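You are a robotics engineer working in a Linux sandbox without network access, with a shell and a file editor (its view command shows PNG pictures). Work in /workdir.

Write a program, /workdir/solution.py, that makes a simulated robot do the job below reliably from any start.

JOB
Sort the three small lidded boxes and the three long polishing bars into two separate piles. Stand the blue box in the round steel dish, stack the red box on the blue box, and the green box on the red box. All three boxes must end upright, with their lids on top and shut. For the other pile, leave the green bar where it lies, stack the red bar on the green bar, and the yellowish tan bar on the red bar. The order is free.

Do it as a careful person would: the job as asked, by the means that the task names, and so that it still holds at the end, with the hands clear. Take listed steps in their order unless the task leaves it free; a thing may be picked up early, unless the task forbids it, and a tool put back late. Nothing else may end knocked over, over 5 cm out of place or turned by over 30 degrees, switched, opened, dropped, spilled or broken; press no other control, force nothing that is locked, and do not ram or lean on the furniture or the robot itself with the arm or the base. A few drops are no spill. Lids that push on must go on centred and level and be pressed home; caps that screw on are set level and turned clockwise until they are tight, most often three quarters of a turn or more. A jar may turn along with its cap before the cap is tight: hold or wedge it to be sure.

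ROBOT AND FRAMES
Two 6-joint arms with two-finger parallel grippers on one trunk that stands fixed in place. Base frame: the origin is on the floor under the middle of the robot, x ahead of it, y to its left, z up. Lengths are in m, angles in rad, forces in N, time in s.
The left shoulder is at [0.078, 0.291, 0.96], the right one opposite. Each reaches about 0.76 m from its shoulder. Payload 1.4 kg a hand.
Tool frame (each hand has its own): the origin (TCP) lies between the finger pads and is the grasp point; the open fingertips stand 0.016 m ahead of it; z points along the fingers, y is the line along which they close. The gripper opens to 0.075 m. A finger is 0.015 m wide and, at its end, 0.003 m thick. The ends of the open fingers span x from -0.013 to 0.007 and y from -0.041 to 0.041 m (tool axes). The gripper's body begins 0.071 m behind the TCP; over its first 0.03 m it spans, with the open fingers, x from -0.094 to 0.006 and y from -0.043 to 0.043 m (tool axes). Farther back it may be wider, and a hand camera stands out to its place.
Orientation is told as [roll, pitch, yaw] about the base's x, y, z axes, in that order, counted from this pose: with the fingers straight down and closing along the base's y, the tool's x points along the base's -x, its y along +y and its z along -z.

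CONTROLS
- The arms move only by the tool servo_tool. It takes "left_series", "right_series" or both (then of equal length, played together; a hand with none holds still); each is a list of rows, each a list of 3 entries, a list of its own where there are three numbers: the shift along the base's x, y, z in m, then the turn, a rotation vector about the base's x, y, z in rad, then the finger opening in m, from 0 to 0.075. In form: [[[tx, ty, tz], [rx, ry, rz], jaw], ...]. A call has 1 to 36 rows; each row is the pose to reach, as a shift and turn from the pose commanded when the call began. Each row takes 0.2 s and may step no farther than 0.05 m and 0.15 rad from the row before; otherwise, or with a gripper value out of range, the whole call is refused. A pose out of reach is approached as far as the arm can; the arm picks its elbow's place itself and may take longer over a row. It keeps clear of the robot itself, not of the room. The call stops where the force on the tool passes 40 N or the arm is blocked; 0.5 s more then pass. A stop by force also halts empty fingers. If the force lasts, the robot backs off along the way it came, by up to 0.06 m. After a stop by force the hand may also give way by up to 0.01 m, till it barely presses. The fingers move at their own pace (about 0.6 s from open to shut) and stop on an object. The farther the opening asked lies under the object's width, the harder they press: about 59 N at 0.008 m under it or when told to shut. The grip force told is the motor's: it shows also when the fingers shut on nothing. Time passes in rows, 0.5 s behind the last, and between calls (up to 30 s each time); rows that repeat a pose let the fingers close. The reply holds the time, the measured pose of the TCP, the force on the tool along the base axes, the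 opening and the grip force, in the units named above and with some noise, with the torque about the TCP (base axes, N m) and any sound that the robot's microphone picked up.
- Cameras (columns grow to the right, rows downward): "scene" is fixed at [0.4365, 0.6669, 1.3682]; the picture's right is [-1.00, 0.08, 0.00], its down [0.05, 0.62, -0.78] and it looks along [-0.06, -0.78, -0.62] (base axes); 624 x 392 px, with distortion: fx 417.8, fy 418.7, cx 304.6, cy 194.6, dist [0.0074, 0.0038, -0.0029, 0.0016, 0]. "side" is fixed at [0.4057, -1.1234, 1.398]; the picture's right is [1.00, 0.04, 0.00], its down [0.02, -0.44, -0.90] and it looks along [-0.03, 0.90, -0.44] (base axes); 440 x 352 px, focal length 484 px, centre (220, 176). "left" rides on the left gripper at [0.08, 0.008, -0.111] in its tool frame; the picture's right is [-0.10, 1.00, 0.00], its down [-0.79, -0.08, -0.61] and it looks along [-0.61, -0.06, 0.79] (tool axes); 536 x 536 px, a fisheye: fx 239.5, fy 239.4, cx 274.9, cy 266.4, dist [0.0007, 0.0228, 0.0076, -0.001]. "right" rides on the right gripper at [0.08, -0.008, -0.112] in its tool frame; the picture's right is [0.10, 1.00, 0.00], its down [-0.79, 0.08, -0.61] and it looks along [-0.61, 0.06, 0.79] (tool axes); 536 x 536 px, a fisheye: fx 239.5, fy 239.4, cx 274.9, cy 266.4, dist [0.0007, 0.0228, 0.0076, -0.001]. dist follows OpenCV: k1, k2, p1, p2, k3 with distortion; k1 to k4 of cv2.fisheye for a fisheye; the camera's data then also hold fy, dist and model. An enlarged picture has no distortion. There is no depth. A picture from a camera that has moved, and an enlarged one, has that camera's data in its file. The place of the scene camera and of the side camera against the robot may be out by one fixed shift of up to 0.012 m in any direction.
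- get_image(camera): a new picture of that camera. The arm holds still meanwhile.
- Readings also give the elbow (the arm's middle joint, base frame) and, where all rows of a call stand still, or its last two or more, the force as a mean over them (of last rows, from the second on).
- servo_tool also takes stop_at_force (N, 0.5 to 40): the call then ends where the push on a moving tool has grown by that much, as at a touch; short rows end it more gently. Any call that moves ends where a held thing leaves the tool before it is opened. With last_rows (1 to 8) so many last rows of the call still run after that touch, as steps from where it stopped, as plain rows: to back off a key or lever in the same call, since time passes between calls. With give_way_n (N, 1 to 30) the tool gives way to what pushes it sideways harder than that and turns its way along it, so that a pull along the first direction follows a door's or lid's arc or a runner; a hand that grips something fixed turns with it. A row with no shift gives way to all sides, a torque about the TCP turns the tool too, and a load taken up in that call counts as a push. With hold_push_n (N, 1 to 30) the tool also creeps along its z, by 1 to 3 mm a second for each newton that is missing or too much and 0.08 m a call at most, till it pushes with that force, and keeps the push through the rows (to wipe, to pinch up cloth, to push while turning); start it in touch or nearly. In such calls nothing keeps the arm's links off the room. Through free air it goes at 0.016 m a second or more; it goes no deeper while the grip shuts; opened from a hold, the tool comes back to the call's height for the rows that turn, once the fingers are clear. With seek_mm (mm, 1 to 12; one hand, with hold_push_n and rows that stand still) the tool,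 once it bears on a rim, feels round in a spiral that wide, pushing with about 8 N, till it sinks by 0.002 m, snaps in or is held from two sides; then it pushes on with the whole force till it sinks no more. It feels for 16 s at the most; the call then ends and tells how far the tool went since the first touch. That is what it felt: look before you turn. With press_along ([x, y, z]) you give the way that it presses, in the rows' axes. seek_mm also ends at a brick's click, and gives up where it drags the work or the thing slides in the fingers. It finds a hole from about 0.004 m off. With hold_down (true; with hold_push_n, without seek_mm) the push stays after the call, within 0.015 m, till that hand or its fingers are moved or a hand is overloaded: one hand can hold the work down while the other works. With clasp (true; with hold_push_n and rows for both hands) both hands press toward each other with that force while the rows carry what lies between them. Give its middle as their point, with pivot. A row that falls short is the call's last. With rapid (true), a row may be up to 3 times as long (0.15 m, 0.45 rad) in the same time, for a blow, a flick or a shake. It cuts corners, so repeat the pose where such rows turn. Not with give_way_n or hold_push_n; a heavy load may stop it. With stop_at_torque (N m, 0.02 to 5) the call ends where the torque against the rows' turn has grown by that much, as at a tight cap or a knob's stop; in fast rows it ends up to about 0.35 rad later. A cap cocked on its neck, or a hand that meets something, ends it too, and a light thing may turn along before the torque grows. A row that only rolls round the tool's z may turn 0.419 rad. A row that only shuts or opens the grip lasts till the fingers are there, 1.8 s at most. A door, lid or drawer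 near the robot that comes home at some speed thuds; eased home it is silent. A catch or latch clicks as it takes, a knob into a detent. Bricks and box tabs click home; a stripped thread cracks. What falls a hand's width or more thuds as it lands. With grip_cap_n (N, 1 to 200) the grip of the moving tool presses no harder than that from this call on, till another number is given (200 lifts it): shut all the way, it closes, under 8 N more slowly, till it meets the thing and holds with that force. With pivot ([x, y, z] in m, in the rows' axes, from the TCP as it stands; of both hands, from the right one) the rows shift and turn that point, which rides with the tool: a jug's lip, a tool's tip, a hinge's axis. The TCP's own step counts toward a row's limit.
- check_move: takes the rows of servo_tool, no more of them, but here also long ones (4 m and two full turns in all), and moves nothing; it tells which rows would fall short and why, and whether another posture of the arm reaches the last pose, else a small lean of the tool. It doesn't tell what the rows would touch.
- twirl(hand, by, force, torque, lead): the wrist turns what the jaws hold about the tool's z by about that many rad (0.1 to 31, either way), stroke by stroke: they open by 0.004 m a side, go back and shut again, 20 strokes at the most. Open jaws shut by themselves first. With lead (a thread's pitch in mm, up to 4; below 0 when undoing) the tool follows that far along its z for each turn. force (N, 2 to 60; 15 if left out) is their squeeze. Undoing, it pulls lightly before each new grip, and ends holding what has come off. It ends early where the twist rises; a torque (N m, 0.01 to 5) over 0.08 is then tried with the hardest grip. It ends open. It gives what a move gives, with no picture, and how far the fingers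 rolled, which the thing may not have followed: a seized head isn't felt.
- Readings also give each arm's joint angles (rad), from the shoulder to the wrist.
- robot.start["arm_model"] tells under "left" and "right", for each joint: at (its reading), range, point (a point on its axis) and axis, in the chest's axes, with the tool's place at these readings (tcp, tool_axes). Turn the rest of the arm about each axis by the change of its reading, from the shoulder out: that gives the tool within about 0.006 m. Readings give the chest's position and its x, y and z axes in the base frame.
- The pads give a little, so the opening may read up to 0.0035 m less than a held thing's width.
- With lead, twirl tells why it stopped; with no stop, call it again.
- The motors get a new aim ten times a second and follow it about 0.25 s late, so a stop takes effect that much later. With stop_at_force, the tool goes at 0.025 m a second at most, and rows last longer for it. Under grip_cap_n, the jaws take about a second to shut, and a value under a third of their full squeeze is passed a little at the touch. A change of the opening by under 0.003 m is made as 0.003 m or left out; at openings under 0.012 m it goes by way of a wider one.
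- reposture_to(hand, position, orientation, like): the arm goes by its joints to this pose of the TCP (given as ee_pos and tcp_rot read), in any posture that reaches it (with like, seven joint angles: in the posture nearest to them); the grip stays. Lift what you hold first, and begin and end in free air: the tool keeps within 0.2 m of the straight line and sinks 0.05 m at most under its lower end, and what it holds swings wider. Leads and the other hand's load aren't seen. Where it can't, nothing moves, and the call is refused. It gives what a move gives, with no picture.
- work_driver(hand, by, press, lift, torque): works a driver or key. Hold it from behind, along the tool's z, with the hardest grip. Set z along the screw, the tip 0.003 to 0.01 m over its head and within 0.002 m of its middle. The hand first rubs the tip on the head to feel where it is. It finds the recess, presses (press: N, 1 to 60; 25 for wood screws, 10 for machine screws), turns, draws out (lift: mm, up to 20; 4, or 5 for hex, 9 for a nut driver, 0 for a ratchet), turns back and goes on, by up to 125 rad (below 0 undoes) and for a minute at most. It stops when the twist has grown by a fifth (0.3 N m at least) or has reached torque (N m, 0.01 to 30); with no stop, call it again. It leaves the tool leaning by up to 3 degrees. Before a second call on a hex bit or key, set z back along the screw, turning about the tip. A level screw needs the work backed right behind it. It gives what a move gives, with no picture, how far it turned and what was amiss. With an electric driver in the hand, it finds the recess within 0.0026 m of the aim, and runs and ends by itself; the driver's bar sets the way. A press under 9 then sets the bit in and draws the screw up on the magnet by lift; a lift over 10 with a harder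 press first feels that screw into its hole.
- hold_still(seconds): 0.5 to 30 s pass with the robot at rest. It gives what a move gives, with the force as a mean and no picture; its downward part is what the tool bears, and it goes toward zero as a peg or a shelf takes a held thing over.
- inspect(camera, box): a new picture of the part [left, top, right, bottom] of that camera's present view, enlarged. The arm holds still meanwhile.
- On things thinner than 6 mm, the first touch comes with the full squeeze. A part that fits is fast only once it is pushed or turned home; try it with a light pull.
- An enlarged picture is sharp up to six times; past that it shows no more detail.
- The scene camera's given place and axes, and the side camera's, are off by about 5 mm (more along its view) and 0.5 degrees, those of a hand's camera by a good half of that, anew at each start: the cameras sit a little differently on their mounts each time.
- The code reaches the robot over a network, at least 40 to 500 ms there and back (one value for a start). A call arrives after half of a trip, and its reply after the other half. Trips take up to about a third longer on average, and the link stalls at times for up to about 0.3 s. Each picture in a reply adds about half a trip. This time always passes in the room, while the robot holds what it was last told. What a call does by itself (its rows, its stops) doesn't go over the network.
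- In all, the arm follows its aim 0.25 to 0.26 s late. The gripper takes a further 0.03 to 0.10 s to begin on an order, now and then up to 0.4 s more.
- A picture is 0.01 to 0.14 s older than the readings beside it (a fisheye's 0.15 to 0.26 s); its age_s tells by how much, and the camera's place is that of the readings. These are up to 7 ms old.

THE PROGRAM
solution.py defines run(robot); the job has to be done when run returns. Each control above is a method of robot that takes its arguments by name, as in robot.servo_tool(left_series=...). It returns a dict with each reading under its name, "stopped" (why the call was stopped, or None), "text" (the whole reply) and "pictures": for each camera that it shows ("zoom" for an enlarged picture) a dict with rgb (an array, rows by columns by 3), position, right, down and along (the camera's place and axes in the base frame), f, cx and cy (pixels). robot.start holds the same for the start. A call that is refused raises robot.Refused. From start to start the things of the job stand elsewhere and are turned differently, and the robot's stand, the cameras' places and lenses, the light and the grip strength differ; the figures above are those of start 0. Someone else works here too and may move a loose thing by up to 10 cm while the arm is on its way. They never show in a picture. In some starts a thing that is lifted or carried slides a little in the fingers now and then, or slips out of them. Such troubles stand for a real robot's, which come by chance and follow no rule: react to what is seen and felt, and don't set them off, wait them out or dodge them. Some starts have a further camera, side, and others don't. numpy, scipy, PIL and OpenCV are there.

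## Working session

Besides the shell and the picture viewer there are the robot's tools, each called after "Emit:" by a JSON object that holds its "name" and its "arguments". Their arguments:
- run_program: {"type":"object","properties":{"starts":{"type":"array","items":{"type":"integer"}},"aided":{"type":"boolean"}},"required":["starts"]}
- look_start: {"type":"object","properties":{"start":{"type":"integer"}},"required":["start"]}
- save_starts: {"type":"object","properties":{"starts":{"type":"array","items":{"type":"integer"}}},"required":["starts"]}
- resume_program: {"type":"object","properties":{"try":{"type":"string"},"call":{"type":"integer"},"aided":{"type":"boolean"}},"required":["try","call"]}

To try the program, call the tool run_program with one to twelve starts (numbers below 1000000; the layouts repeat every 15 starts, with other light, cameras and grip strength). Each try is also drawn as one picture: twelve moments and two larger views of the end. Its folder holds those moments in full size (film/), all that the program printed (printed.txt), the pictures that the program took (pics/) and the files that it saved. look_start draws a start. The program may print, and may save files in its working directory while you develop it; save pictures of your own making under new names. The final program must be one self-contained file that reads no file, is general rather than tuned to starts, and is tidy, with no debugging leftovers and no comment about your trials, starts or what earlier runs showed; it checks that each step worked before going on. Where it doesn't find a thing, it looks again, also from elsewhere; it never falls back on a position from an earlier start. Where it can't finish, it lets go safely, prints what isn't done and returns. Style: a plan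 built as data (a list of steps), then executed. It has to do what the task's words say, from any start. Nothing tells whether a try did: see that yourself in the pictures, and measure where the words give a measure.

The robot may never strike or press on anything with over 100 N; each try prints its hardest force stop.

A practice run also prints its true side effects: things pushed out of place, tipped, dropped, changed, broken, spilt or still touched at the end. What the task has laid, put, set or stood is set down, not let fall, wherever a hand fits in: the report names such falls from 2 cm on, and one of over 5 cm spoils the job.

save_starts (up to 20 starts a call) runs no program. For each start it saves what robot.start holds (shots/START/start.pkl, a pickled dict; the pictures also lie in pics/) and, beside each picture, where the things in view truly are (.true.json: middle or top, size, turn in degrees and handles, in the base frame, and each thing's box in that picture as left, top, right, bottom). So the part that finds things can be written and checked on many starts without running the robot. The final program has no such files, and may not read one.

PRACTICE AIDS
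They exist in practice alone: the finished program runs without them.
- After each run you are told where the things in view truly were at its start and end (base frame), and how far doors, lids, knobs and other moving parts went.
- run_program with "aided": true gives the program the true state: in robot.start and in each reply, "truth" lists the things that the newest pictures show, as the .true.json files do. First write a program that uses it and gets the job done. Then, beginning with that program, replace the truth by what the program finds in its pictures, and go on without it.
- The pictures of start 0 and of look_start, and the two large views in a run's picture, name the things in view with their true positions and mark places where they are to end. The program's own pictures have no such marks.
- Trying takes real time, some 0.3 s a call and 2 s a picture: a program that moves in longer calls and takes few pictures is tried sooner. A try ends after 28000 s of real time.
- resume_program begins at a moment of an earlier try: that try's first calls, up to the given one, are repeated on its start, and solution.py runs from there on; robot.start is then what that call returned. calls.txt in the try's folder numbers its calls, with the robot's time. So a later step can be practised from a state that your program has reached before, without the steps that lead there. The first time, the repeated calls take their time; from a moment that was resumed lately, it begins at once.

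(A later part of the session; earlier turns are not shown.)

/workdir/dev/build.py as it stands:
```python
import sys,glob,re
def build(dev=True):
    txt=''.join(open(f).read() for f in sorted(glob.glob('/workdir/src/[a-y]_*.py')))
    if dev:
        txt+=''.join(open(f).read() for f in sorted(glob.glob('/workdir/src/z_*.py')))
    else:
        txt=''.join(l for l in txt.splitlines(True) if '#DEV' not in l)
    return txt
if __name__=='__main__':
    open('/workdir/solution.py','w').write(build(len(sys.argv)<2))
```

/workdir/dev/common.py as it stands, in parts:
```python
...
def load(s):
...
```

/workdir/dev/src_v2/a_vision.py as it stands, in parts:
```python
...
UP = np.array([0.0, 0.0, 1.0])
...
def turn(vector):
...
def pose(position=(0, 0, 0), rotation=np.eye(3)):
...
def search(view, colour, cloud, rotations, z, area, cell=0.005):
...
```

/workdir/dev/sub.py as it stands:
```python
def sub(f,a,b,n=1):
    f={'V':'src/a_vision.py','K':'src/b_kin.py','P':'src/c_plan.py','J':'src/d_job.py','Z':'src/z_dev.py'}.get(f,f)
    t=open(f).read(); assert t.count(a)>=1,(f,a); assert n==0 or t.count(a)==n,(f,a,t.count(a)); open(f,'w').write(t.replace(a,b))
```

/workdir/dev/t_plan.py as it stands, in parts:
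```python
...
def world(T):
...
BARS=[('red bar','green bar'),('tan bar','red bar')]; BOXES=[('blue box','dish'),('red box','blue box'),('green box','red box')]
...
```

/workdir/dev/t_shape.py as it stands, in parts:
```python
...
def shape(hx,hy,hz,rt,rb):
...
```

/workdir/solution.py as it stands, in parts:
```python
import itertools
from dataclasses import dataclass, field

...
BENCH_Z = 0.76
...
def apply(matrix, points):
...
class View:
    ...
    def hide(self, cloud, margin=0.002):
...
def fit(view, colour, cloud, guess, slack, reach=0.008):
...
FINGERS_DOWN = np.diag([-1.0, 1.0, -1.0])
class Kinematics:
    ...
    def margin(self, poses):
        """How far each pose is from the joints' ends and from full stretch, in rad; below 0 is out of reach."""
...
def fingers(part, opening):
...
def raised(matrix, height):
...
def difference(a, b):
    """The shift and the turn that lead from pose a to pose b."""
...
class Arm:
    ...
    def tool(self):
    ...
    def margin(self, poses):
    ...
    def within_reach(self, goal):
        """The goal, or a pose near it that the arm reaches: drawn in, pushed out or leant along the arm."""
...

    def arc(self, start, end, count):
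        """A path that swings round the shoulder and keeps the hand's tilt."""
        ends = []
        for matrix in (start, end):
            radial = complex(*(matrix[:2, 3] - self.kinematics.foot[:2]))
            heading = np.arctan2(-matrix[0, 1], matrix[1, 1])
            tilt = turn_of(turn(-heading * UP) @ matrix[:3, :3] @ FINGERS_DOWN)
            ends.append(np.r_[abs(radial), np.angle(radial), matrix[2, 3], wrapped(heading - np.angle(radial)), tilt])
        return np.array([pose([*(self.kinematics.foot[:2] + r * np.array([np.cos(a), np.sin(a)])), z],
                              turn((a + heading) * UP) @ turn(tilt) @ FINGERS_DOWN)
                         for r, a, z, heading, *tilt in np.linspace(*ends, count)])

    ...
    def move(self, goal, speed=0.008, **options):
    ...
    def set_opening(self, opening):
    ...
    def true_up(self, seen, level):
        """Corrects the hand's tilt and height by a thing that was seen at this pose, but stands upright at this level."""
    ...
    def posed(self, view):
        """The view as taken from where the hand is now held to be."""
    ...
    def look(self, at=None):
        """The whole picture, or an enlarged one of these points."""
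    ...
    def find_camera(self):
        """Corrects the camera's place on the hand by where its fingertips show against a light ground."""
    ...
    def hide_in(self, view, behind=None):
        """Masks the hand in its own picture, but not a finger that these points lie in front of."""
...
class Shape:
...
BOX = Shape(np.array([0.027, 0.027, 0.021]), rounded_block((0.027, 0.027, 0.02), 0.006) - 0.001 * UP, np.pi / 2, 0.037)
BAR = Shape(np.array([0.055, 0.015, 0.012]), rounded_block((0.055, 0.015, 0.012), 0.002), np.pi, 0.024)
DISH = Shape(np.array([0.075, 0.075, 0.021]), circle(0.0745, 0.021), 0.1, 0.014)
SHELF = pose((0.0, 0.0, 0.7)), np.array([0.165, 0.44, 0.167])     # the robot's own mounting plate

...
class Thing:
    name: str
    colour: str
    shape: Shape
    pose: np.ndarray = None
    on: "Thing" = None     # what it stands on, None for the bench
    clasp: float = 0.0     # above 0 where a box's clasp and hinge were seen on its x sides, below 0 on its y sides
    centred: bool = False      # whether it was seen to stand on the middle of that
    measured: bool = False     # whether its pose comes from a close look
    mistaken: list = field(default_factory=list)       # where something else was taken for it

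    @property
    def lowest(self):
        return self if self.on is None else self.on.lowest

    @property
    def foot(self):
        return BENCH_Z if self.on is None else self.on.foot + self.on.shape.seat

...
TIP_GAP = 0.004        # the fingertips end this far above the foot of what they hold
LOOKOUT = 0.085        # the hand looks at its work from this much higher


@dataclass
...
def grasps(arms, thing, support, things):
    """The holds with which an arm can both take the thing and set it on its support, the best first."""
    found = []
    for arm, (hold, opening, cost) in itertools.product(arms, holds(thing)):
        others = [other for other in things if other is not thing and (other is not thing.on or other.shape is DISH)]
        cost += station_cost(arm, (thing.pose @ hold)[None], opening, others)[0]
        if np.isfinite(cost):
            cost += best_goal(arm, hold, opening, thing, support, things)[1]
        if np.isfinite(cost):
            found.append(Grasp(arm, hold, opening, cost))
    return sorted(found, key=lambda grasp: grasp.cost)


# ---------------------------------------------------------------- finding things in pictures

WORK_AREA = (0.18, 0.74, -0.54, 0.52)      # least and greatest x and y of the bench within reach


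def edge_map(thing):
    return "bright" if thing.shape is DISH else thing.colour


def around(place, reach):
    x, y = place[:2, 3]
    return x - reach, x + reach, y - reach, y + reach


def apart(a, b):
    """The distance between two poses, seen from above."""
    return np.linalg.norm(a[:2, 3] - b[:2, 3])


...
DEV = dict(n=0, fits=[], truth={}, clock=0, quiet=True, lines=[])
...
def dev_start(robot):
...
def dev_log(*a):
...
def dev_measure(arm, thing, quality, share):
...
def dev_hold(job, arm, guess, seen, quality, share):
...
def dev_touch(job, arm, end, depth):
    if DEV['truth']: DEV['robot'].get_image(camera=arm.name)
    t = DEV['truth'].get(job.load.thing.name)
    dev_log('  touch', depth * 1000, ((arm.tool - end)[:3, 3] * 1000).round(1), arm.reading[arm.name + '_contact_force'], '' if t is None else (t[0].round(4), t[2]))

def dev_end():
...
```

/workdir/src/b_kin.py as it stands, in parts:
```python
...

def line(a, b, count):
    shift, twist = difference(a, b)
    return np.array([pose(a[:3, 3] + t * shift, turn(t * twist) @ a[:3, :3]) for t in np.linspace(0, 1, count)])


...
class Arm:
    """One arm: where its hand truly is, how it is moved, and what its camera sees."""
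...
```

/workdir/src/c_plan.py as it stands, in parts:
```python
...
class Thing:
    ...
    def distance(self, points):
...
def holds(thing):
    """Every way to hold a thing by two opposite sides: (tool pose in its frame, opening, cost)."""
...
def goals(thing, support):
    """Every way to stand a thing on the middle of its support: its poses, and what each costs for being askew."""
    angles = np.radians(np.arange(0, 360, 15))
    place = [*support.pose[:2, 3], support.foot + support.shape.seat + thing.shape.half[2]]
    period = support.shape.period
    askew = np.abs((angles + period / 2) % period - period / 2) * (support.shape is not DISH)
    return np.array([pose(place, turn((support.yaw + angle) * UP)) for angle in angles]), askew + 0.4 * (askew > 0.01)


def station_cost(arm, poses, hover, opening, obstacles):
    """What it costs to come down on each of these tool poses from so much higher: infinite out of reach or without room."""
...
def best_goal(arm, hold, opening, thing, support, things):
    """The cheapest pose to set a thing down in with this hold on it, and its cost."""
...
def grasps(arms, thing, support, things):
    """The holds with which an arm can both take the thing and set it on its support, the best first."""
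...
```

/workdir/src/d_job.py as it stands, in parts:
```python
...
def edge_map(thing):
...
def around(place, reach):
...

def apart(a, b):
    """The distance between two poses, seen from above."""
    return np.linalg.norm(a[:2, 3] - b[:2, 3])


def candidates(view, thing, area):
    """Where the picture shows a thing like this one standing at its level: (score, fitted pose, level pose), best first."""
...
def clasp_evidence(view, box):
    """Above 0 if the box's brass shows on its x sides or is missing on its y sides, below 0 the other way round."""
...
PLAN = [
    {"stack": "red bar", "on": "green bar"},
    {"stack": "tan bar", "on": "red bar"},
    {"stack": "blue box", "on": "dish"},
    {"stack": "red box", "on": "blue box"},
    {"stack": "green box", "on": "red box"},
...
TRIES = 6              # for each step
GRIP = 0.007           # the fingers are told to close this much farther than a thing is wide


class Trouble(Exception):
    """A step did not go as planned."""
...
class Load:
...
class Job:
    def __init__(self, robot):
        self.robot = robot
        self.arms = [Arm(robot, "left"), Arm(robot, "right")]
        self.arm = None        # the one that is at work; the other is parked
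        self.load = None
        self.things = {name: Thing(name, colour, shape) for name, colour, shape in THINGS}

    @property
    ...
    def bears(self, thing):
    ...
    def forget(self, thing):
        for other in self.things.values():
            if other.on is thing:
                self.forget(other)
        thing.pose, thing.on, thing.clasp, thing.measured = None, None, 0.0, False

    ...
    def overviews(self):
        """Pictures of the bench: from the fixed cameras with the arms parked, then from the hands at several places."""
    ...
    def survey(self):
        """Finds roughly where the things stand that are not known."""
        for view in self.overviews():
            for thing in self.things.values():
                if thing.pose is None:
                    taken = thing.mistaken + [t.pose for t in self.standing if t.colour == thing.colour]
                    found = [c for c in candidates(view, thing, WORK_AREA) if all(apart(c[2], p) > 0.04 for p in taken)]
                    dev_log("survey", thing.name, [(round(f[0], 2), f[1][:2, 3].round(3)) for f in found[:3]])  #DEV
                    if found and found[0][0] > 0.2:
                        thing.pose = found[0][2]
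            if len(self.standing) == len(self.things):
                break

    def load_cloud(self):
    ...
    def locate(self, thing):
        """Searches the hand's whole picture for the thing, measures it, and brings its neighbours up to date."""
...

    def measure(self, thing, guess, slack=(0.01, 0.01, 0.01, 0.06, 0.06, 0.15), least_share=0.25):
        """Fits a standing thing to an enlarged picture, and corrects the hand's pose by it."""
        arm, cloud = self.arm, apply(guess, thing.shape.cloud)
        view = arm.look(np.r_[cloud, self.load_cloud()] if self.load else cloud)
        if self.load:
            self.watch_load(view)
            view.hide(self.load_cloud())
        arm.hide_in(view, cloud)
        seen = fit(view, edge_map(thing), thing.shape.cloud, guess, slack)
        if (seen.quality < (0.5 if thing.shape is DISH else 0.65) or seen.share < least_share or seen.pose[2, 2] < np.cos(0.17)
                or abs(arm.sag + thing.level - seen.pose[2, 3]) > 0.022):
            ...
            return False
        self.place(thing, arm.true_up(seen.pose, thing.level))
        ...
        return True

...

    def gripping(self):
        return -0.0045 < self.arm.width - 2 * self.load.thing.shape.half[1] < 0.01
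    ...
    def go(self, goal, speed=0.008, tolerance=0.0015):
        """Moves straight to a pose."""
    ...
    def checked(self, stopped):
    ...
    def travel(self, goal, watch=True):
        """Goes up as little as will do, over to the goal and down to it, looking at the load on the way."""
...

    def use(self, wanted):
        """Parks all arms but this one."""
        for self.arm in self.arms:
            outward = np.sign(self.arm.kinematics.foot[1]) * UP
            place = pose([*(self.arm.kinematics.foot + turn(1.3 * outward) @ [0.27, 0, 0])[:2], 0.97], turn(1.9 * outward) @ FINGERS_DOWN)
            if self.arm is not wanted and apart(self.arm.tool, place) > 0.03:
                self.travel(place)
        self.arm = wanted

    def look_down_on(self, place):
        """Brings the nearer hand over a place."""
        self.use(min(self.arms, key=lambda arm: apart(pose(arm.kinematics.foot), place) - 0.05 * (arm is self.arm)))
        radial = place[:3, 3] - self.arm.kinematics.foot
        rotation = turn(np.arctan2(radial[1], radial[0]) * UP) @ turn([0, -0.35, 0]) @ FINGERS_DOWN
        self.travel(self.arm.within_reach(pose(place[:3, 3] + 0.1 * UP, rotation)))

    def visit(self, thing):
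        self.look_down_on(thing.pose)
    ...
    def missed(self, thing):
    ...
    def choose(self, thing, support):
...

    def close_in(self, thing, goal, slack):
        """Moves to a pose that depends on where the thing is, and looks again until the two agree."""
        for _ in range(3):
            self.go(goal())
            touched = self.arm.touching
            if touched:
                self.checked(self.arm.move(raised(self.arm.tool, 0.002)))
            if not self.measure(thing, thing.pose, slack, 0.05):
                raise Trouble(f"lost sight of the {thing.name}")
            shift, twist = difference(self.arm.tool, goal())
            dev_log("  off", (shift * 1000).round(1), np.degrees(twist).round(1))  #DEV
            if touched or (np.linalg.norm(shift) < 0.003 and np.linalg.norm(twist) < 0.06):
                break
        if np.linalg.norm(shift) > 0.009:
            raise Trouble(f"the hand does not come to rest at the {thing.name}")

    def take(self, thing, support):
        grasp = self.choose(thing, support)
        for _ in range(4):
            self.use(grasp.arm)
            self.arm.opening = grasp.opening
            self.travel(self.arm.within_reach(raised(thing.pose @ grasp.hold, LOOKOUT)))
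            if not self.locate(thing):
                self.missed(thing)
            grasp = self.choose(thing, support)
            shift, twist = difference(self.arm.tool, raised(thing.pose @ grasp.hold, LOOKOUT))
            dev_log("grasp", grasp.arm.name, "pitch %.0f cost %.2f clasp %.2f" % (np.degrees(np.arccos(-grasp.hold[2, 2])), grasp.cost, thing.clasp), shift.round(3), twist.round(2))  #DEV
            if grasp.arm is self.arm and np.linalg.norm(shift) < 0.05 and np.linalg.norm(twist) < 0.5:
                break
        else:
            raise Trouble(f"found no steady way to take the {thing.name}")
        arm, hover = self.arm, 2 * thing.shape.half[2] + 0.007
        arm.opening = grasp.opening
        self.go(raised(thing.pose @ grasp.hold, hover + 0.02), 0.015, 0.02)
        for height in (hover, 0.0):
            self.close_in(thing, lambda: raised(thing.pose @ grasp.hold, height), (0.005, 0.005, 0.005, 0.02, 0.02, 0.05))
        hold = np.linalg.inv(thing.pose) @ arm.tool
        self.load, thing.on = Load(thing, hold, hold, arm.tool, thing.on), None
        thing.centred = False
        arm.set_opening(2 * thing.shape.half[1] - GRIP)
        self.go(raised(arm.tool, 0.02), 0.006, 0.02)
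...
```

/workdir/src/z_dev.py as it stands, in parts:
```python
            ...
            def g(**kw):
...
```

```bash
cd /workdir; cat > dev/t_moved.py <<'E'
exec(open('dev/t_plan.py').read().split("if __name__")[0])
rng=np.random.default_rng(0)
tot=0; bad=[]; dear=0
for s in range(15):
    st,T=load(s); rb=types.SimpleNamespace(start=st); arms=[Arm(rb,'left'),Arm(rb,'right')]
    W=world(T)
    for a,b in BARS+BOXES:
        if a in ('blue box','red box'):
            home=W[a].pose.copy(); n=0; nb=0
            while n<14:
                r,an=rng.uniform(0.05,0.1),rng.uniform(0,6.3)
                W[a].pose=pose(home[:3,3]+[r*np.cos(an),r*np.sin(an),0],turn(rng.uniform(-.5,.5)*UP)@home[:3,:3])
                c=W[a].cloud
                if W[a].pose[0,3]<0.26 or min(o.distance(c).min() for o in W.values() if o is not W[a])<0.012 or apart(W[a].pose,W['dish'].pose)<0.1: continue
                n+=1; tot+=1
                G=grasps(arms,W[a],W[b],list(W.values()))
                if not G:
                    take=any(np.isfinite(station_cost(arm,(W[a].pose@h)[None],0.065,o,[t for t in W.values() if t is not W[a]])[0]) for arm in arms for h,o,_ in holds(W[a]))
                    bad.append((s,a,W[a].pose[:2,3].round(2).tolist(),'takeable' if take else 'stuck'))
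                elif G[0].cost>3: dear+=1
            W[a].pose=home
        G=grasps(arms,W[a],W[b],list(W.values())); g=G[0]
        W[a].pose=best_goal(g.arm,g.hold,g.opening,W[a],W[b],list(W.values()))[0]; W[a].on=W[b]
print(tot,len(bad),dear)
for b in bad: print(b)
E
python dev/t_moved.py; grep -h "TROUBLE" runs/01[357]_*/log.txt | sed 's/\[.*\] //' | cut -c1-70 | sort | uniq -c
```

```text
420 1 1
(10, 'blue box', [0.47, -0.0], 'takeable')
      9 TROUBLE lost sight of the blue box
      4 TROUBLE lost sight of the green bar
      2 TROUBLE lost sight of the red box
      1 TROUBLE no hand can take the blue box to the dish
      1 TROUBLE the arm was stopped: stopped in row 3 (left hand): the force o
      1 TROUBLE the arm was stopped: stopped in row 4 (left hand): the force o
      1 TROUBLE the arm was stopped: stopped in row 4 (right hand): the force 
      5 TROUBLE the blue box is not where it was taken to be
      1 TROUBLE the blue box is nowhere to be seen
      1 TROUBLE the blue box slid in the fingers
      1 TROUBLE the green box slid in the fingers
      1 TROUBLE the hand does not come to rest at the red box
      1 TROUBLE the red bar slid in the fingers
      1 TROUBLE the red box is not where it was taken to be
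      2 TROUBLE the red box slid in the fingers
      4 TROUBLE the tan bar is not where it was taken to be
      1 TROUBLE the tan bar is nowhere to be seen
      1 TROUBLE the tan bar slid in the fingers
```

```bash
cd /workdir; grep -l "no hand can" runs/01[357]_*/log.txt; grep -B12 -A6 "no hand can" runs/015_start10/log.txt | cut -c1-170; grep -h "lost sight of the [br][le][ud]e* box" -B8 runs/01[357]_*/log.txt | grep -c . ; for f in runs/01[357]_*/log.txt; do python - $f <<'E'
import re,sys
P={}
for l in open(sys.argv[1]):
    m=re.search(r'(survey|measure) (\w+ box) \[(?:\(\([\d.]+\), \(\[)?\s*(-?[\d.]+),?\s+(-?[\d.]+)',l)
    if m: P.setdefault(m.group(2),[]).append((float(m.group(3)),float(m.group(4))))
    m=re.search(r'hold (\w+ box)',l)
    if m and m.group(1) in P and P[m.group(1)][0]!='done':
        a,b=P[m.group(1)][0],P[m.group(1)][-1]; d=(b[0]-a[0],b[1]-a[1])
        if (d[0]**2+d[1]**2)**.5>0.035: print(sys.argv[1][5:16],m.group(1),a,'->',b,'d %.3f %.3f'%d)
        P[m.group(1)]=['done']
E
done
```

```text
runs/015_start10/log.txt
[194 #31] measure failed green bar 0.0 0.13333333333333333 0.9999999999999998 0.0
[194 #31] TROUBLE lost sight of the green bar
[194 #31] travel right [ 0.467 -0.149  0.842] merit -0.001 cruise 0.878
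[227 #31] travel right [ 0.132 -0.56   0.97 ] merit 0.000 cruise 0.912
[242 #31] travel left [ 0.446 -0.     0.866] merit 0.000 cruise 0.918
[256 #32] locate blue box [((0.7), ([ 0.454, -0.009])), ((0.21), ([ 0.459, -0.029])), ((0.0), ([ 0.557, -0.164]))]
[256 #33] measure blue box [ 0.4567 -0.0087] yaw 11 q 0.86 share 1.00 lean [-1.1 -0.2  0.9] sag 1.1 err [ 0.7 -4.2  0. ] yaw 0.6
[256 #33]   neighbour dish [((0.45), ([ 0.579, -0.011]))]
[256 #33]   neighbour red box [((0.86), ([0.429, 0.067])), ((-0.0), ([0.465, 0.061]))]
[256 #33]   neighbour green box []
[256 #33]   neighbour green bar [((0.98), ([ 0.531, -0.19 ])), ((0.01), ([ 0.585, -0.214]))]
[256 #33]   neighbour red bar [((0.96), ([ 0.466, -0.17 ]))]
[256 #33] TROUBLE no hand can take the blue box to the dish
[256 #33] travel left [0.132 0.56  0.97 ] merit 0.000 cruise 0.917
[270 #33] travel right [ 0.466 -0.17   0.865] merit 0.000 cruise 0.916
[285 #34] locate red bar [((0.94), ([ 0.462, -0.15 ])), ((0.16), ([ 0.45 , -0.096])), ((0.08), ([ 0.415, -0.121]))]
[285 #35] measure red bar [ 0.4623 -0.1494] yaw 103 q 0.98 share 1.00 lean [-0.7 -0.9  0.7] sag 4.4 err [0.3 4.6 0. ] yaw 2.2
[285 #35]   neighbour dish [((0.56), ([ 0.577, -0.001]))]
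[285 #35]   neighbour blue box [((0.63), ([0.448, 0.003])), ((0.0), ([ 0.517, -0.069]))]
109
013_start14 blue box (0.338, 0.047) -> (0.3555, -0.03) d 0.017 -0.077
013_start15 blue box (0.401, 0.024) -> (0.4672, -0.0076) d 0.066 -0.032
013_start9/ blue box (0.287, -0.128) -> (0.3266, -0.1665) d 0.040 -0.039
015_start13 blue box (0.279, -0.049) -> (0.3076, -0.0848) d 0.029 -0.036
015_start27 red box (0.4428, 0.0937) -> (0.4512, 0.1661) d 0.008 0.072
015_start4/ blue box (0.328, 0.03) -> (0.3373, -0.0524) d 0.009 -0.082
```

```bash
cd /workdir; cat > /tmp/e.py <<'E'
exec(open('dev/sub.py').read())
# ---- planning: free spots and ways round
sub('P','''SHELF = pose(''','''SPOT = Shape(np.zeros(3), np.zeros((0, 3)), np.pi, 0.0)       # a free place on the bench
SHELF = pose(''')
sub('P','''    measured: bool = False     # whether its pose comes from a close look
''','''    measured: bool = False     # whether its pose comes from a close look
    slid: bool = False         # whether it has slid in the fingers, which can drag a lid ajar
''')
sub('P','''    return sorted(found, key=lambda grasp: grasp.cost)
''','''    return sorted(found, key=lambda grasp: grasp.cost)


def least_cost(arms, thing, support, things):
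    return min((grasp.cost for grasp in grasps(arms, thing, support, things)), default=np.inf)


def way_round(arms, thing, support, things, places):
    """A spot, at one of these places, where it pays to set the thing down and take it anew; None if there is none."""
    others = [other for other in things if other is not thing]
    best, least = None, least_cost(arms, thing, support, things) - REGRASP_COST
    for place, yaw in itertools.product(places, np.radians(np.arange(0, 180, 30))):
        spot = Thing("bench", "", SPOT, pose([*place[:2, 3], BENCH_Z], turn(yaw * UP)))
        there = replace(thing, pose=raised(spot.pose, thing.shape.half[2]), on=None)
        if least > 0 and all(other.distance(there.cloud).min() > 0.02 for other in others):
            cost = least_cost(arms, thing, spot, things)
            cost += least_cost(arms, there, support, others) if cost < least else 0
            if cost < least:
                best, least = spot, cost
    return best
''')
sub('P','''LOOKOUT = 0.085        # the hand looks at its work from this much higher
''','''LOOKOUT = 0.085        # the hand looks at its work from this much higher
REGRASP_COST = 1.0
''')
sub('V','from dataclasses import dataclass, field','from dataclasses import dataclass, field, replace')

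# ---- job
t=open('src/d_job.py').read()
a=t.index('    def measure(self'); b=t.index('    def gripping(self')
t=t[:a]+'''    def measure(self, thing, guess, slack=(0.01, 0.01, 0.01, 0.06, 0.06, 0.15), may_be_hidden=False):
        """Fits a standing thing to an enlarged picture, and corrects the hand's pose by it."""
        arm, cloud = self.arm, apply(guess, thing.shape.cloud)
        view = arm.look(np.r_[cloud, self.load_cloud()] if self.load else cloud)
        if self.load:
            self.watch_load(view)
            view.hide(self.load_cloud())
        arm.hide_in(view, cloud)
        eye = pose(view.origin)
        for other in self.standing:
            if other.shape is not DISH and other.lowest is not thing.lowest and 0.03 < apart(other.pose, eye) < apart(guess, eye):
                view.hide(other.cloud, 0.004)
        seen = fit(view, edge_map(thing), thing.shape.cloud, guess, slack)
        if seen.share < 0.25:
            dev_log("measure hidden", thing.name, seen.share)  #DEV
            return may_be_hidden
        base = thing.on if thing.on and apart(seen.pose, thing.pose) < 0.03 else self.base_of(thing, seen.pose)
        level = replace(thing, on=base).level
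        if (seen.quality < (0.5 if thing.shape is DISH else 0.65) or seen.pose[2, 2] < np.cos(0.17)
                or abs(arm.sag + level - seen.pose[2, 3]) > 0.022):
            dev_log("measure failed", thing.name, seen.quality, seen.share, seen.pose[2, 2], seen.pose[2, 3] - level)  #DEV
            return False
        thing.on, thing.centred, thing.measured = base, thing.centred and base is thing.on, True
        self.place(thing, arm.true_up(seen.pose, thing.level))
        if thing.shape is BOX:
            thing.clasp += clasp_evidence(arm.posed(view), thing)
        dev_measure(arm, thing, seen.quality, seen.share)  #DEV
        return True

    def base_of(self, thing, seen):
        """What a thing that is seen at this pose stands on: None for the bench."""
        under = [other for other in self.standing if other is not thing and thing.shape is not DISH
                 and np.all(np.abs(apply(np.linalg.inv(other.pose), seen[:3, 3])[:2]) < other.shape.half[:2])]
        under += [] if any(other.shape is DISH for other in under) else [None]
        return min(under, key=lambda base: abs(replace(thing, on=base).level - seen[2, 3]))

    def watch_load(self, view=None):
        """Checks by the fingers and by a picture that the load is still held well, and notes how."""
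        arm, load, thing = self.arm, self.load, self.load.thing
        if not self.gripping():
            raise Trouble(f"the {thing.name} is not between the fingers")
        view = view or arm.look(self.load_cloud())
        guess = arm.tool @ np.linalg.inv(load.hold)
        seen = fit(view, thing.colour, thing.shape.cloud, guess, [0.005, 0.005, 0.005, 0.1, 0.1, 0.1])
        ends = min(seen.good[end].sum() / max(end.sum(), 1) for end in np.outer([1, -1], seen.outward @ view.axes[1]) > 0.7)
        dev_hold(self, arm, guess, seen.pose, seen.quality, ends)  #DEV
        hold = np.linalg.inv(seen.pose) @ arm.tool
        shift, twist = difference(load.first_hold, hold)
        shift, twist = np.hypot(shift[0], shift[2]), np.linalg.norm(twist)
        astray = seen.quality < 0.55 or (thing.shape is BOX and ends < 0.4) or shift > 0.011 or twist > 0.25
        thing.slid |= astray or shift > 0.003 or twist > 0.05
        if astray:
            raise Trouble(f"the {thing.name} slid in the fingers")
        load.hold = hold

'''+t[b:]
a=t.index('    def use(self'); b=t.index('    def look_down_on')
t=t[:a]+'''    def use(self, wanted):
        """Parks all arms but this one."""
        for self.arm in self.arms:
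            if self.arm is not wanted and apart(self.arm.tool, self.arm.parking()) > 0.03:
                self.travel(self.arm.parking())
        self.arm = wanted

    def get_ready(self):
        """Parks both arms, and finds out there how each camera sits on its hand."""
        self.use(None)
        for self.arm in self.arms:
            for swing in (0.3, 0.6, 0.0):
                if self.arm.find_camera():
                    break
                self.go(self.arm.parking(swing), 0.02, 0.01)

'''+t[b:]
a=t.index('    def close_in(self')
t=t[:a]+'''    def close_in(self, thing, goal, slack):
        """Moves to a pose that depends on where the thing is, and looks again until the two agree."""
        for _ in range(3):
            self.go(goal())
            touched = self.arm.touching
            if touched:
                self.checked(self.arm.move(raised(self.arm.tool, 0.002)))
            if not self.measure(thing, thing.pose, slack, may_be_hidden=True):
                raise Trouble(f"lost sight of the {thing.name}")
            shift, twist = difference(self.arm.tool, goal())
            dev_log("  off", (shift * 1000).round(1), np.degrees(twist).round(1))  #DEV
            if touched or (np.linalg.norm(shift) < 0.003 and np.linalg.norm(twist) < 0.06):
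                break
        if np.linalg.norm(shift) > 0.009:
            raise Trouble(f"the hand does not come to rest at the {thing.name}")

    def take(self, thing, support):
        """Picks a thing up in such a way that it can be set on this support."""
        grasp = self.choose(thing, support)
        for _ in range(4):
            self.use(grasp.arm)
            self.arm.opening = grasp.opening
            self.travel(self.arm.within_reach(raised(thing.pose @ grasp.hold, LOOKOUT)))
            if not self.locate(thing):
                self.missed(thing)
            grasp = self.choose(thing, support)
            shift, twist = difference(self.arm.tool, self.arm.within_reach(raised(thing.pose @ grasp.hold, LOOKOUT)))
            dev_log("grasp", grasp.arm.name, "pitch %.0f cost %.2f clasp %.2f" % (np.degrees(np.arccos(-grasp.hold[2, 2])), grasp.cost, thing.clasp), shift.round(3), twist.round(2))  #DEV
            if grasp.arm is self.arm and np.linalg.norm(shift) < 0.05 and np.linalg.norm(twist) < 0.5:
                break
        else:
            raise Trouble(f"found no steady way to take the {thing.name}")
        arm, hover = self.arm, 2 * thing.shape.half[2] + 0.007
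        arm.opening = grasp.opening
        self.go(arm.within_reach(raised(thing.pose @ grasp.hold, hover + 0.02)), 0.015, 0.02)
        for height in (hover, 0.0):
            self.close_in(thing, lambda: raised(thing.pose @ grasp.hold, height), (0.005, 0.005, 0.005, 0.02, 0.02, 0.05))
        hold = np.linalg.inv(thing.pose) @ arm.tool
        self.load = Load(thing, hold, hold, arm.tool, thing.on)
        thing.on, thing.centred = None, False
        arm.set_opening(2 * thing.shape.half[1] - GRIP)
        self.go(raised(arm.tool, 0.02), 0.006, 0.02)
        self.watch_load()

    def aim(self, support):
        """The pose in which the load, as it is now held, is to stand on the support."""
        thing = self.load.thing
        place, cost = best_goal(self.arm, self.load.hold, 2 * thing.shape.half[1] + PLAY, thing, support, self.standing)
        if not np.isfinite(cost):
            raise Trouble(f"the {thing.name} cannot be set on the {support.name} as it is held")
        return place

    def set_down(self, support):
        """Stands the load on the middle of a thing, and checks that it stays there."""
        arm, load, thing = self.arm, self.load, self.load.thing
        for _ in range(3):
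            before, place = support.pose, self.aim(support)
            relative = np.linalg.inv(before) @ place
            lookout = raised(place @ load.hold, support.shape.rim + 0.038)
            if thing.shape is BAR:
                lookout = pose(0.045 * lookout[:3, 1] * np.sign((arm.tool - lookout)[:3, 3] @ lookout[:3, 1])) @ lookout
            self.travel(arm.within_reach(lookout))
            if not self.locate(support):
                self.missed(support)
            if support.on and not support.centred:
                raise Trouble(f"the {support.name} has been moved")

            def goal(height):
                return raised(support.pose @ relative @ load.hold, height)
            shift, twist = difference(before, support.pose)
            if np.linalg.norm(shift) < 0.015 and np.linalg.norm(twist) < 0.15 and arm.margin([goal(support.shape.rim + 0.012)]) > 0:
                break
        self.go(arm.within_reach(goal(support.shape.rim + 0.03)), 0.012, 0.02)
        self.close_in(support, lambda: goal(support.shape.rim + 0.012), (0.003, 0.003, 0.001, 0.005, 0.005, 0.02))
        self.lower(goal(0))
        middle = support.pose
        thing.pose, thing.on = middle @ relative, support
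        self.let_go()
        if thing.shape is BOX and thing.slid:
            self.press_lid(thing, goal(0))
        if not (self.measure(thing, thing.pose) or self.locate(thing)):
            self.missed(thing)
        offset = apply(np.linalg.inv(middle), thing.pose[:3, 3])[:2]
        thing.centred = thing.on is support and np.all(np.abs(offset) < np.minimum(0.45 * support.shape.half[:2], 0.016))
        dev_log("placed", thing.name, (offset * 1000).round(1))  #DEV

    def set_aside(self, spot):
        """Stands the load on a free spot of the bench."""
        self.travel(self.arm.within_reach(raised(self.aim(spot) @ self.load.hold, 0.04)))
        self.watch_load()
        self.load.thing.pose = self.aim(spot)
        end = self.load.thing.pose @ self.load.hold
        self.go(raised(end, 0.02), tolerance=0.003)
        self.lower(end)
        self.let_go()

    def lower(self, end):
        """Goes down to a pose and on, until the hand or its load bears on something."""
        aim = raised(end, -0.004)
        for _ in range(6):
            self.checked(self.arm.move(aim, 0.004))
            dev_touch(self, self.arm, end, (aim - end)[2, 3])  #DEV
            if self.arm.tool[2, 3] > aim[2, 3] + 0.002:
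                return
            aim = raised(self.arm.tool, -0.004)
        raise Trouble("the hand met nothing where it went down")

    def let_go(self, play=PLAY):
        self.arm.set_opening(2 * self.load.thing.shape.half[1] + play)
        self.load = None
        self.draw_back(0.065)

    def draw_back(self, height):
        """Raises the hand, half way between straight up and backward along its fingers."""
        way = UP - self.arm.tool[:3, 2]
        self.go(pose(height * way / way[2]) @ self.arm.tool, 0.008, 0.02)

    def press_lid(self, box, held_at):
        """Presses lightly on the lid of a box that was let go at this pose of the hand."""
        end = raised(held_at, box.shape.seat - TIP_GAP)
        self.arm.set_opening(0.02)
        self.go(self.arm.within_reach(raised(end, 0.018)), tolerance=0.003)
        self.lower(raised(end, -0.003))
        self.draw_back(0.035)
        self.arm.set_opening(0.075)
        box.slid = False

    def put_back(self):
        """Sets the load down where it was taken from, however it hangs in the fingers."""
        load, thing = self.load, self.load.thing
        if apart(self.arm.tool, load.taken_at) > 0.01:
            self.travel(self.arm.within_reach(raised(load.taken_at, 0.06)), watch=False)
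            self.go(raised(load.taken_at, 0.05), 0.008, 0.003)
        self.checked(self.arm.move(raised(load.taken_at, 0.002), 0.004))
        thing.on = load.taken_from
        self.let_go(0.02)

    def free_hand(self):
        """Puts back what the hand still holds after a step went wrong; what it has lost will be looked for again."""
        for _ in range(2):
            if self.load and self.gripping():
                self.attempt("Putting it back", self.put_back)
        if self.load:
            lost, self.load = self.load.thing, None
            self.forget(lost)
            for thing in self.standing:
                thing.measured = False
            self.arm.set_opening(0.075)

    # ---- the steps

    def attempt(self, title, action, *things):
        """Does something, and tells whether it went well."""
        try:
            action(*things)
        except (Trouble, self.robot.Refused) as trouble:
            print(f"{title}: {trouble}.")
            dev_log("TROUBLE", trouble)  #DEV
            return False
        return True

    def stack(self, thing, support):
        if thing.pose is None or support.pose is None:
            self.survey()
        for one in (thing, support):
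            if one.pose is None:
                one.mistaken.clear()
                raise Trouble(f"the {one.name} is nowhere to be seen")
        if not support.measured:
            self.visit(support)
        if least_cost(self.arms, thing, support, self.standing) > REGRASP_COST:
            if not thing.measured:
                self.visit(thing)
            spot = way_round(self.arms, thing, support, self.standing, self.first_places + [thing.pose])
            if spot:
                dev_log("way round", spot.pose[:2, 3].round(3), np.degrees(spot.yaw).round())  #DEV
                self.take(thing, spot)
                self.set_aside(spot)
        self.take(thing, support)
        self.set_down(support)

    def check_piles(self):
        """Looks for the top of each pile with a fixed camera, and from close by where that leaves a doubt."""
        view = next(self.overviews())
        for thing in self.standing:
            if thing.centred and not self.bears(thing):
                found = candidates(view, thing, around(thing.pose, 0.04))
                dev_log("check", thing.name, [(round(f[0], 2), ((f[1] - thing.pose)[:3, 3] * 1000).round()) for f in found[:2]])  #DEV
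                if not any(score > 0.35 and apart(seen, thing.pose) < 0.025 for score, seen, _ in found):
                    self.visit(thing)


@dataclass
class Step:
    thing: Thing
    support: Thing
    tries: int = 0

    @property
    def done(self):
        return self.thing.on is self.support and self.thing.centred


def next_step(steps):
    """Of the steps whose support is ready, the first that has been tried least."""
    unplaced = [step.thing for step in steps if not step.done]
    due = [step for step in steps if not step.done and step.support not in unplaced and step.tries < TRIES]
    return min(due, key=lambda step: step.tries, default=None)


def run(robot):
    dev_start(robot)  #DEV
    job = Job(robot)
    steps = [Step(job.things[step["stack"]], job.things[step["on"]]) for step in PLAN]
    job.attempt("Getting ready", job.get_ready)
    while next_step(steps):
        step = next_step(steps)
        step.tries += 1
        if not job.attempt(f"Stacking the {step.thing.name}", job.stack, step.thing, step.support):
            job.attempt("Freeing the hand", job.free_hand)
        if not next_step(steps):
            job.attempt("Checking the piles", job.check_piles)
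    job.attempt("Parking", job.use, None)
    for step in steps:
        if not step.done:
            print(f"Not done: the {step.thing.name} is not known to stand well on the {step.support.name}.")
    dev_end()  #DEV
'''
open('src/d_job.py','w').write(t)
sub('J','''        self.load = None
        self.things =''','''        self.load = None
        self.first_places = []     # where the things were found; the bench is bare there once they are gone
        self.things =''')
sub('J','''                        thing.pose = found[0][2]
''','''                        thing.pose = found[0][2]
                        self.first_places.append(thing.pose)
''')
sub('J','''GRIP = 0.007           # the fingers are told to close this much farther than a thing is wide
''','''GRIP = 0.007           # the fingers are told to close this much farther than a thing is wide
PLAY = 0.012           # and to open this much wider to let it go
''')
sub('J','thing.pose, thing.on, thing.clasp, thing.measured = None, None, 0.0, False','thing.pose, thing.on, thing.clasp, thing.centred, thing.measured = None, None, 0.0, False, False')
sub('K','''    def arc(self''','''    def parking(self, swing=0.0):
        """A pose beside the bench, out of the way and out of the cameras' view."""
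        outward = np.sign(self.kinematics.foot[1]) * UP
        place = self.kinematics.foot + turn(1.3 * outward) @ [0.27, 0, 0]
        return pose([*place[:2], 0.97], turn((1.9 + swing) * outward) @ FINGERS_DOWN)

    def arc(self''')
sub('Z','''    if DEV['truth']: DEV['robot'].get_image(camera=arm.name)
    t = DEV['truth'].get(job.load.thing.name)
''','''    t = None
''')
E
python /tmp/e.py && python dev/build.py && python -c "
import ast;ast.parse(open('solution.py').read())" && cat > /tmp/a.py <<'E'
exec(open('dev/t_plan.py').read().split("if __name__")[0])
for s in (4,6,10,11,13):
    st,T=load(s); rb=types.SimpleNamespace(start=st); arms=[Arm(rb,'left'),Arm(rb,'right')]
    W=world(T); homes=[t.pose for t in W.values()]
    if s==10: W['blue box'].pose=pose([0.456,-0.005,0.781],turn(0.19*UP))
    for a,b in BARS+BOXES:
        t0=time.time(); c=least_cost(arms,W[a],W[b],list(W.values()))
        if c>1:
            spot=way_round(arms,W[a],W[b],list(W.values()),homes+[W[a].pose])
            print(s,a,'%.1f'%c,spot and (spot.pose[:2,3].round(3),np.degrees(spot.yaw).round()),'%.1fs'%(time.time()-t0))
            if spot: W[a].pose=raised(spot.pose,W[a].shape.half[2])
        G=grasps(arms,W[a],W[b],list(W.values())); g=G[0]
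        W[a].pose=best_goal(g.arm,g.hold,g.opening,W[a],W[b],list(W.values()))[0]; W[a].on=W[b]
E
python /tmp/a.py
```

```text
4 red bar 1.7 None 1.5s
6 tan bar 1.5 (array([ 0.288, -0.227]), np.float64(60.0)) 3.5s
10 blue box 3.0 None 2.2s
10 green box 1.4 None 10.8s
11 red bar 1.6 None 0.5s
11 blue box 1.6 None 7.7s
13 red box 1.2 (array([ 0.298, -0.04 ]), np.float64(0.0)) 10.5s
```

```bash
cd /workdir; cat > /tmp/e.py <<'E'
exec(open('dev/sub.py').read())
sub('P','REGRASP_COST = 1.0','REGRASP_COST = 1.5')
sub('P','askew + 0.4 * (askew > 0.01)','2 * askew + 0.3 * (askew > 0.01)')
sub('P','all(other.distance(there.cloud).min() > 0.02 for other in others)','all(apart(other.pose, place) > 0.05 and other.distance(there.cloud).min() > 0.02 for other in others)')
sub('J','''def apart(a, b):
    """The distance between two poses, seen from above."""
    return np.linalg.norm(a[:2, 3] - b[:2, 3])


''','')
sub('K','''def line(a, b, count):''','''def apart(a, b):
    """The distance between two poses, seen from above."""
    return np.linalg.norm(a[:2, 3] - b[:2, 3])


def line(a, b, count):''')
E
python /tmp/e.py; sed -i 's/c>1:/c>1.5:/; s/0.456,-0.005/0.466,-0.003/' /tmp/a.py; python /tmp/a.py; python dev/build.py
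```

```text
4 red bar 1.7 None 0.7s
6 tan bar 2.2 (array([ 0.288, -0.227]), np.float64(60.0)) 3.0s
10 blue box inf (array([ 0.397, -0.035]), np.float64(0.0)) 3.0s
11 red bar 1.6 None 0.4s
11 blue box 1.6 None 6.2s
```

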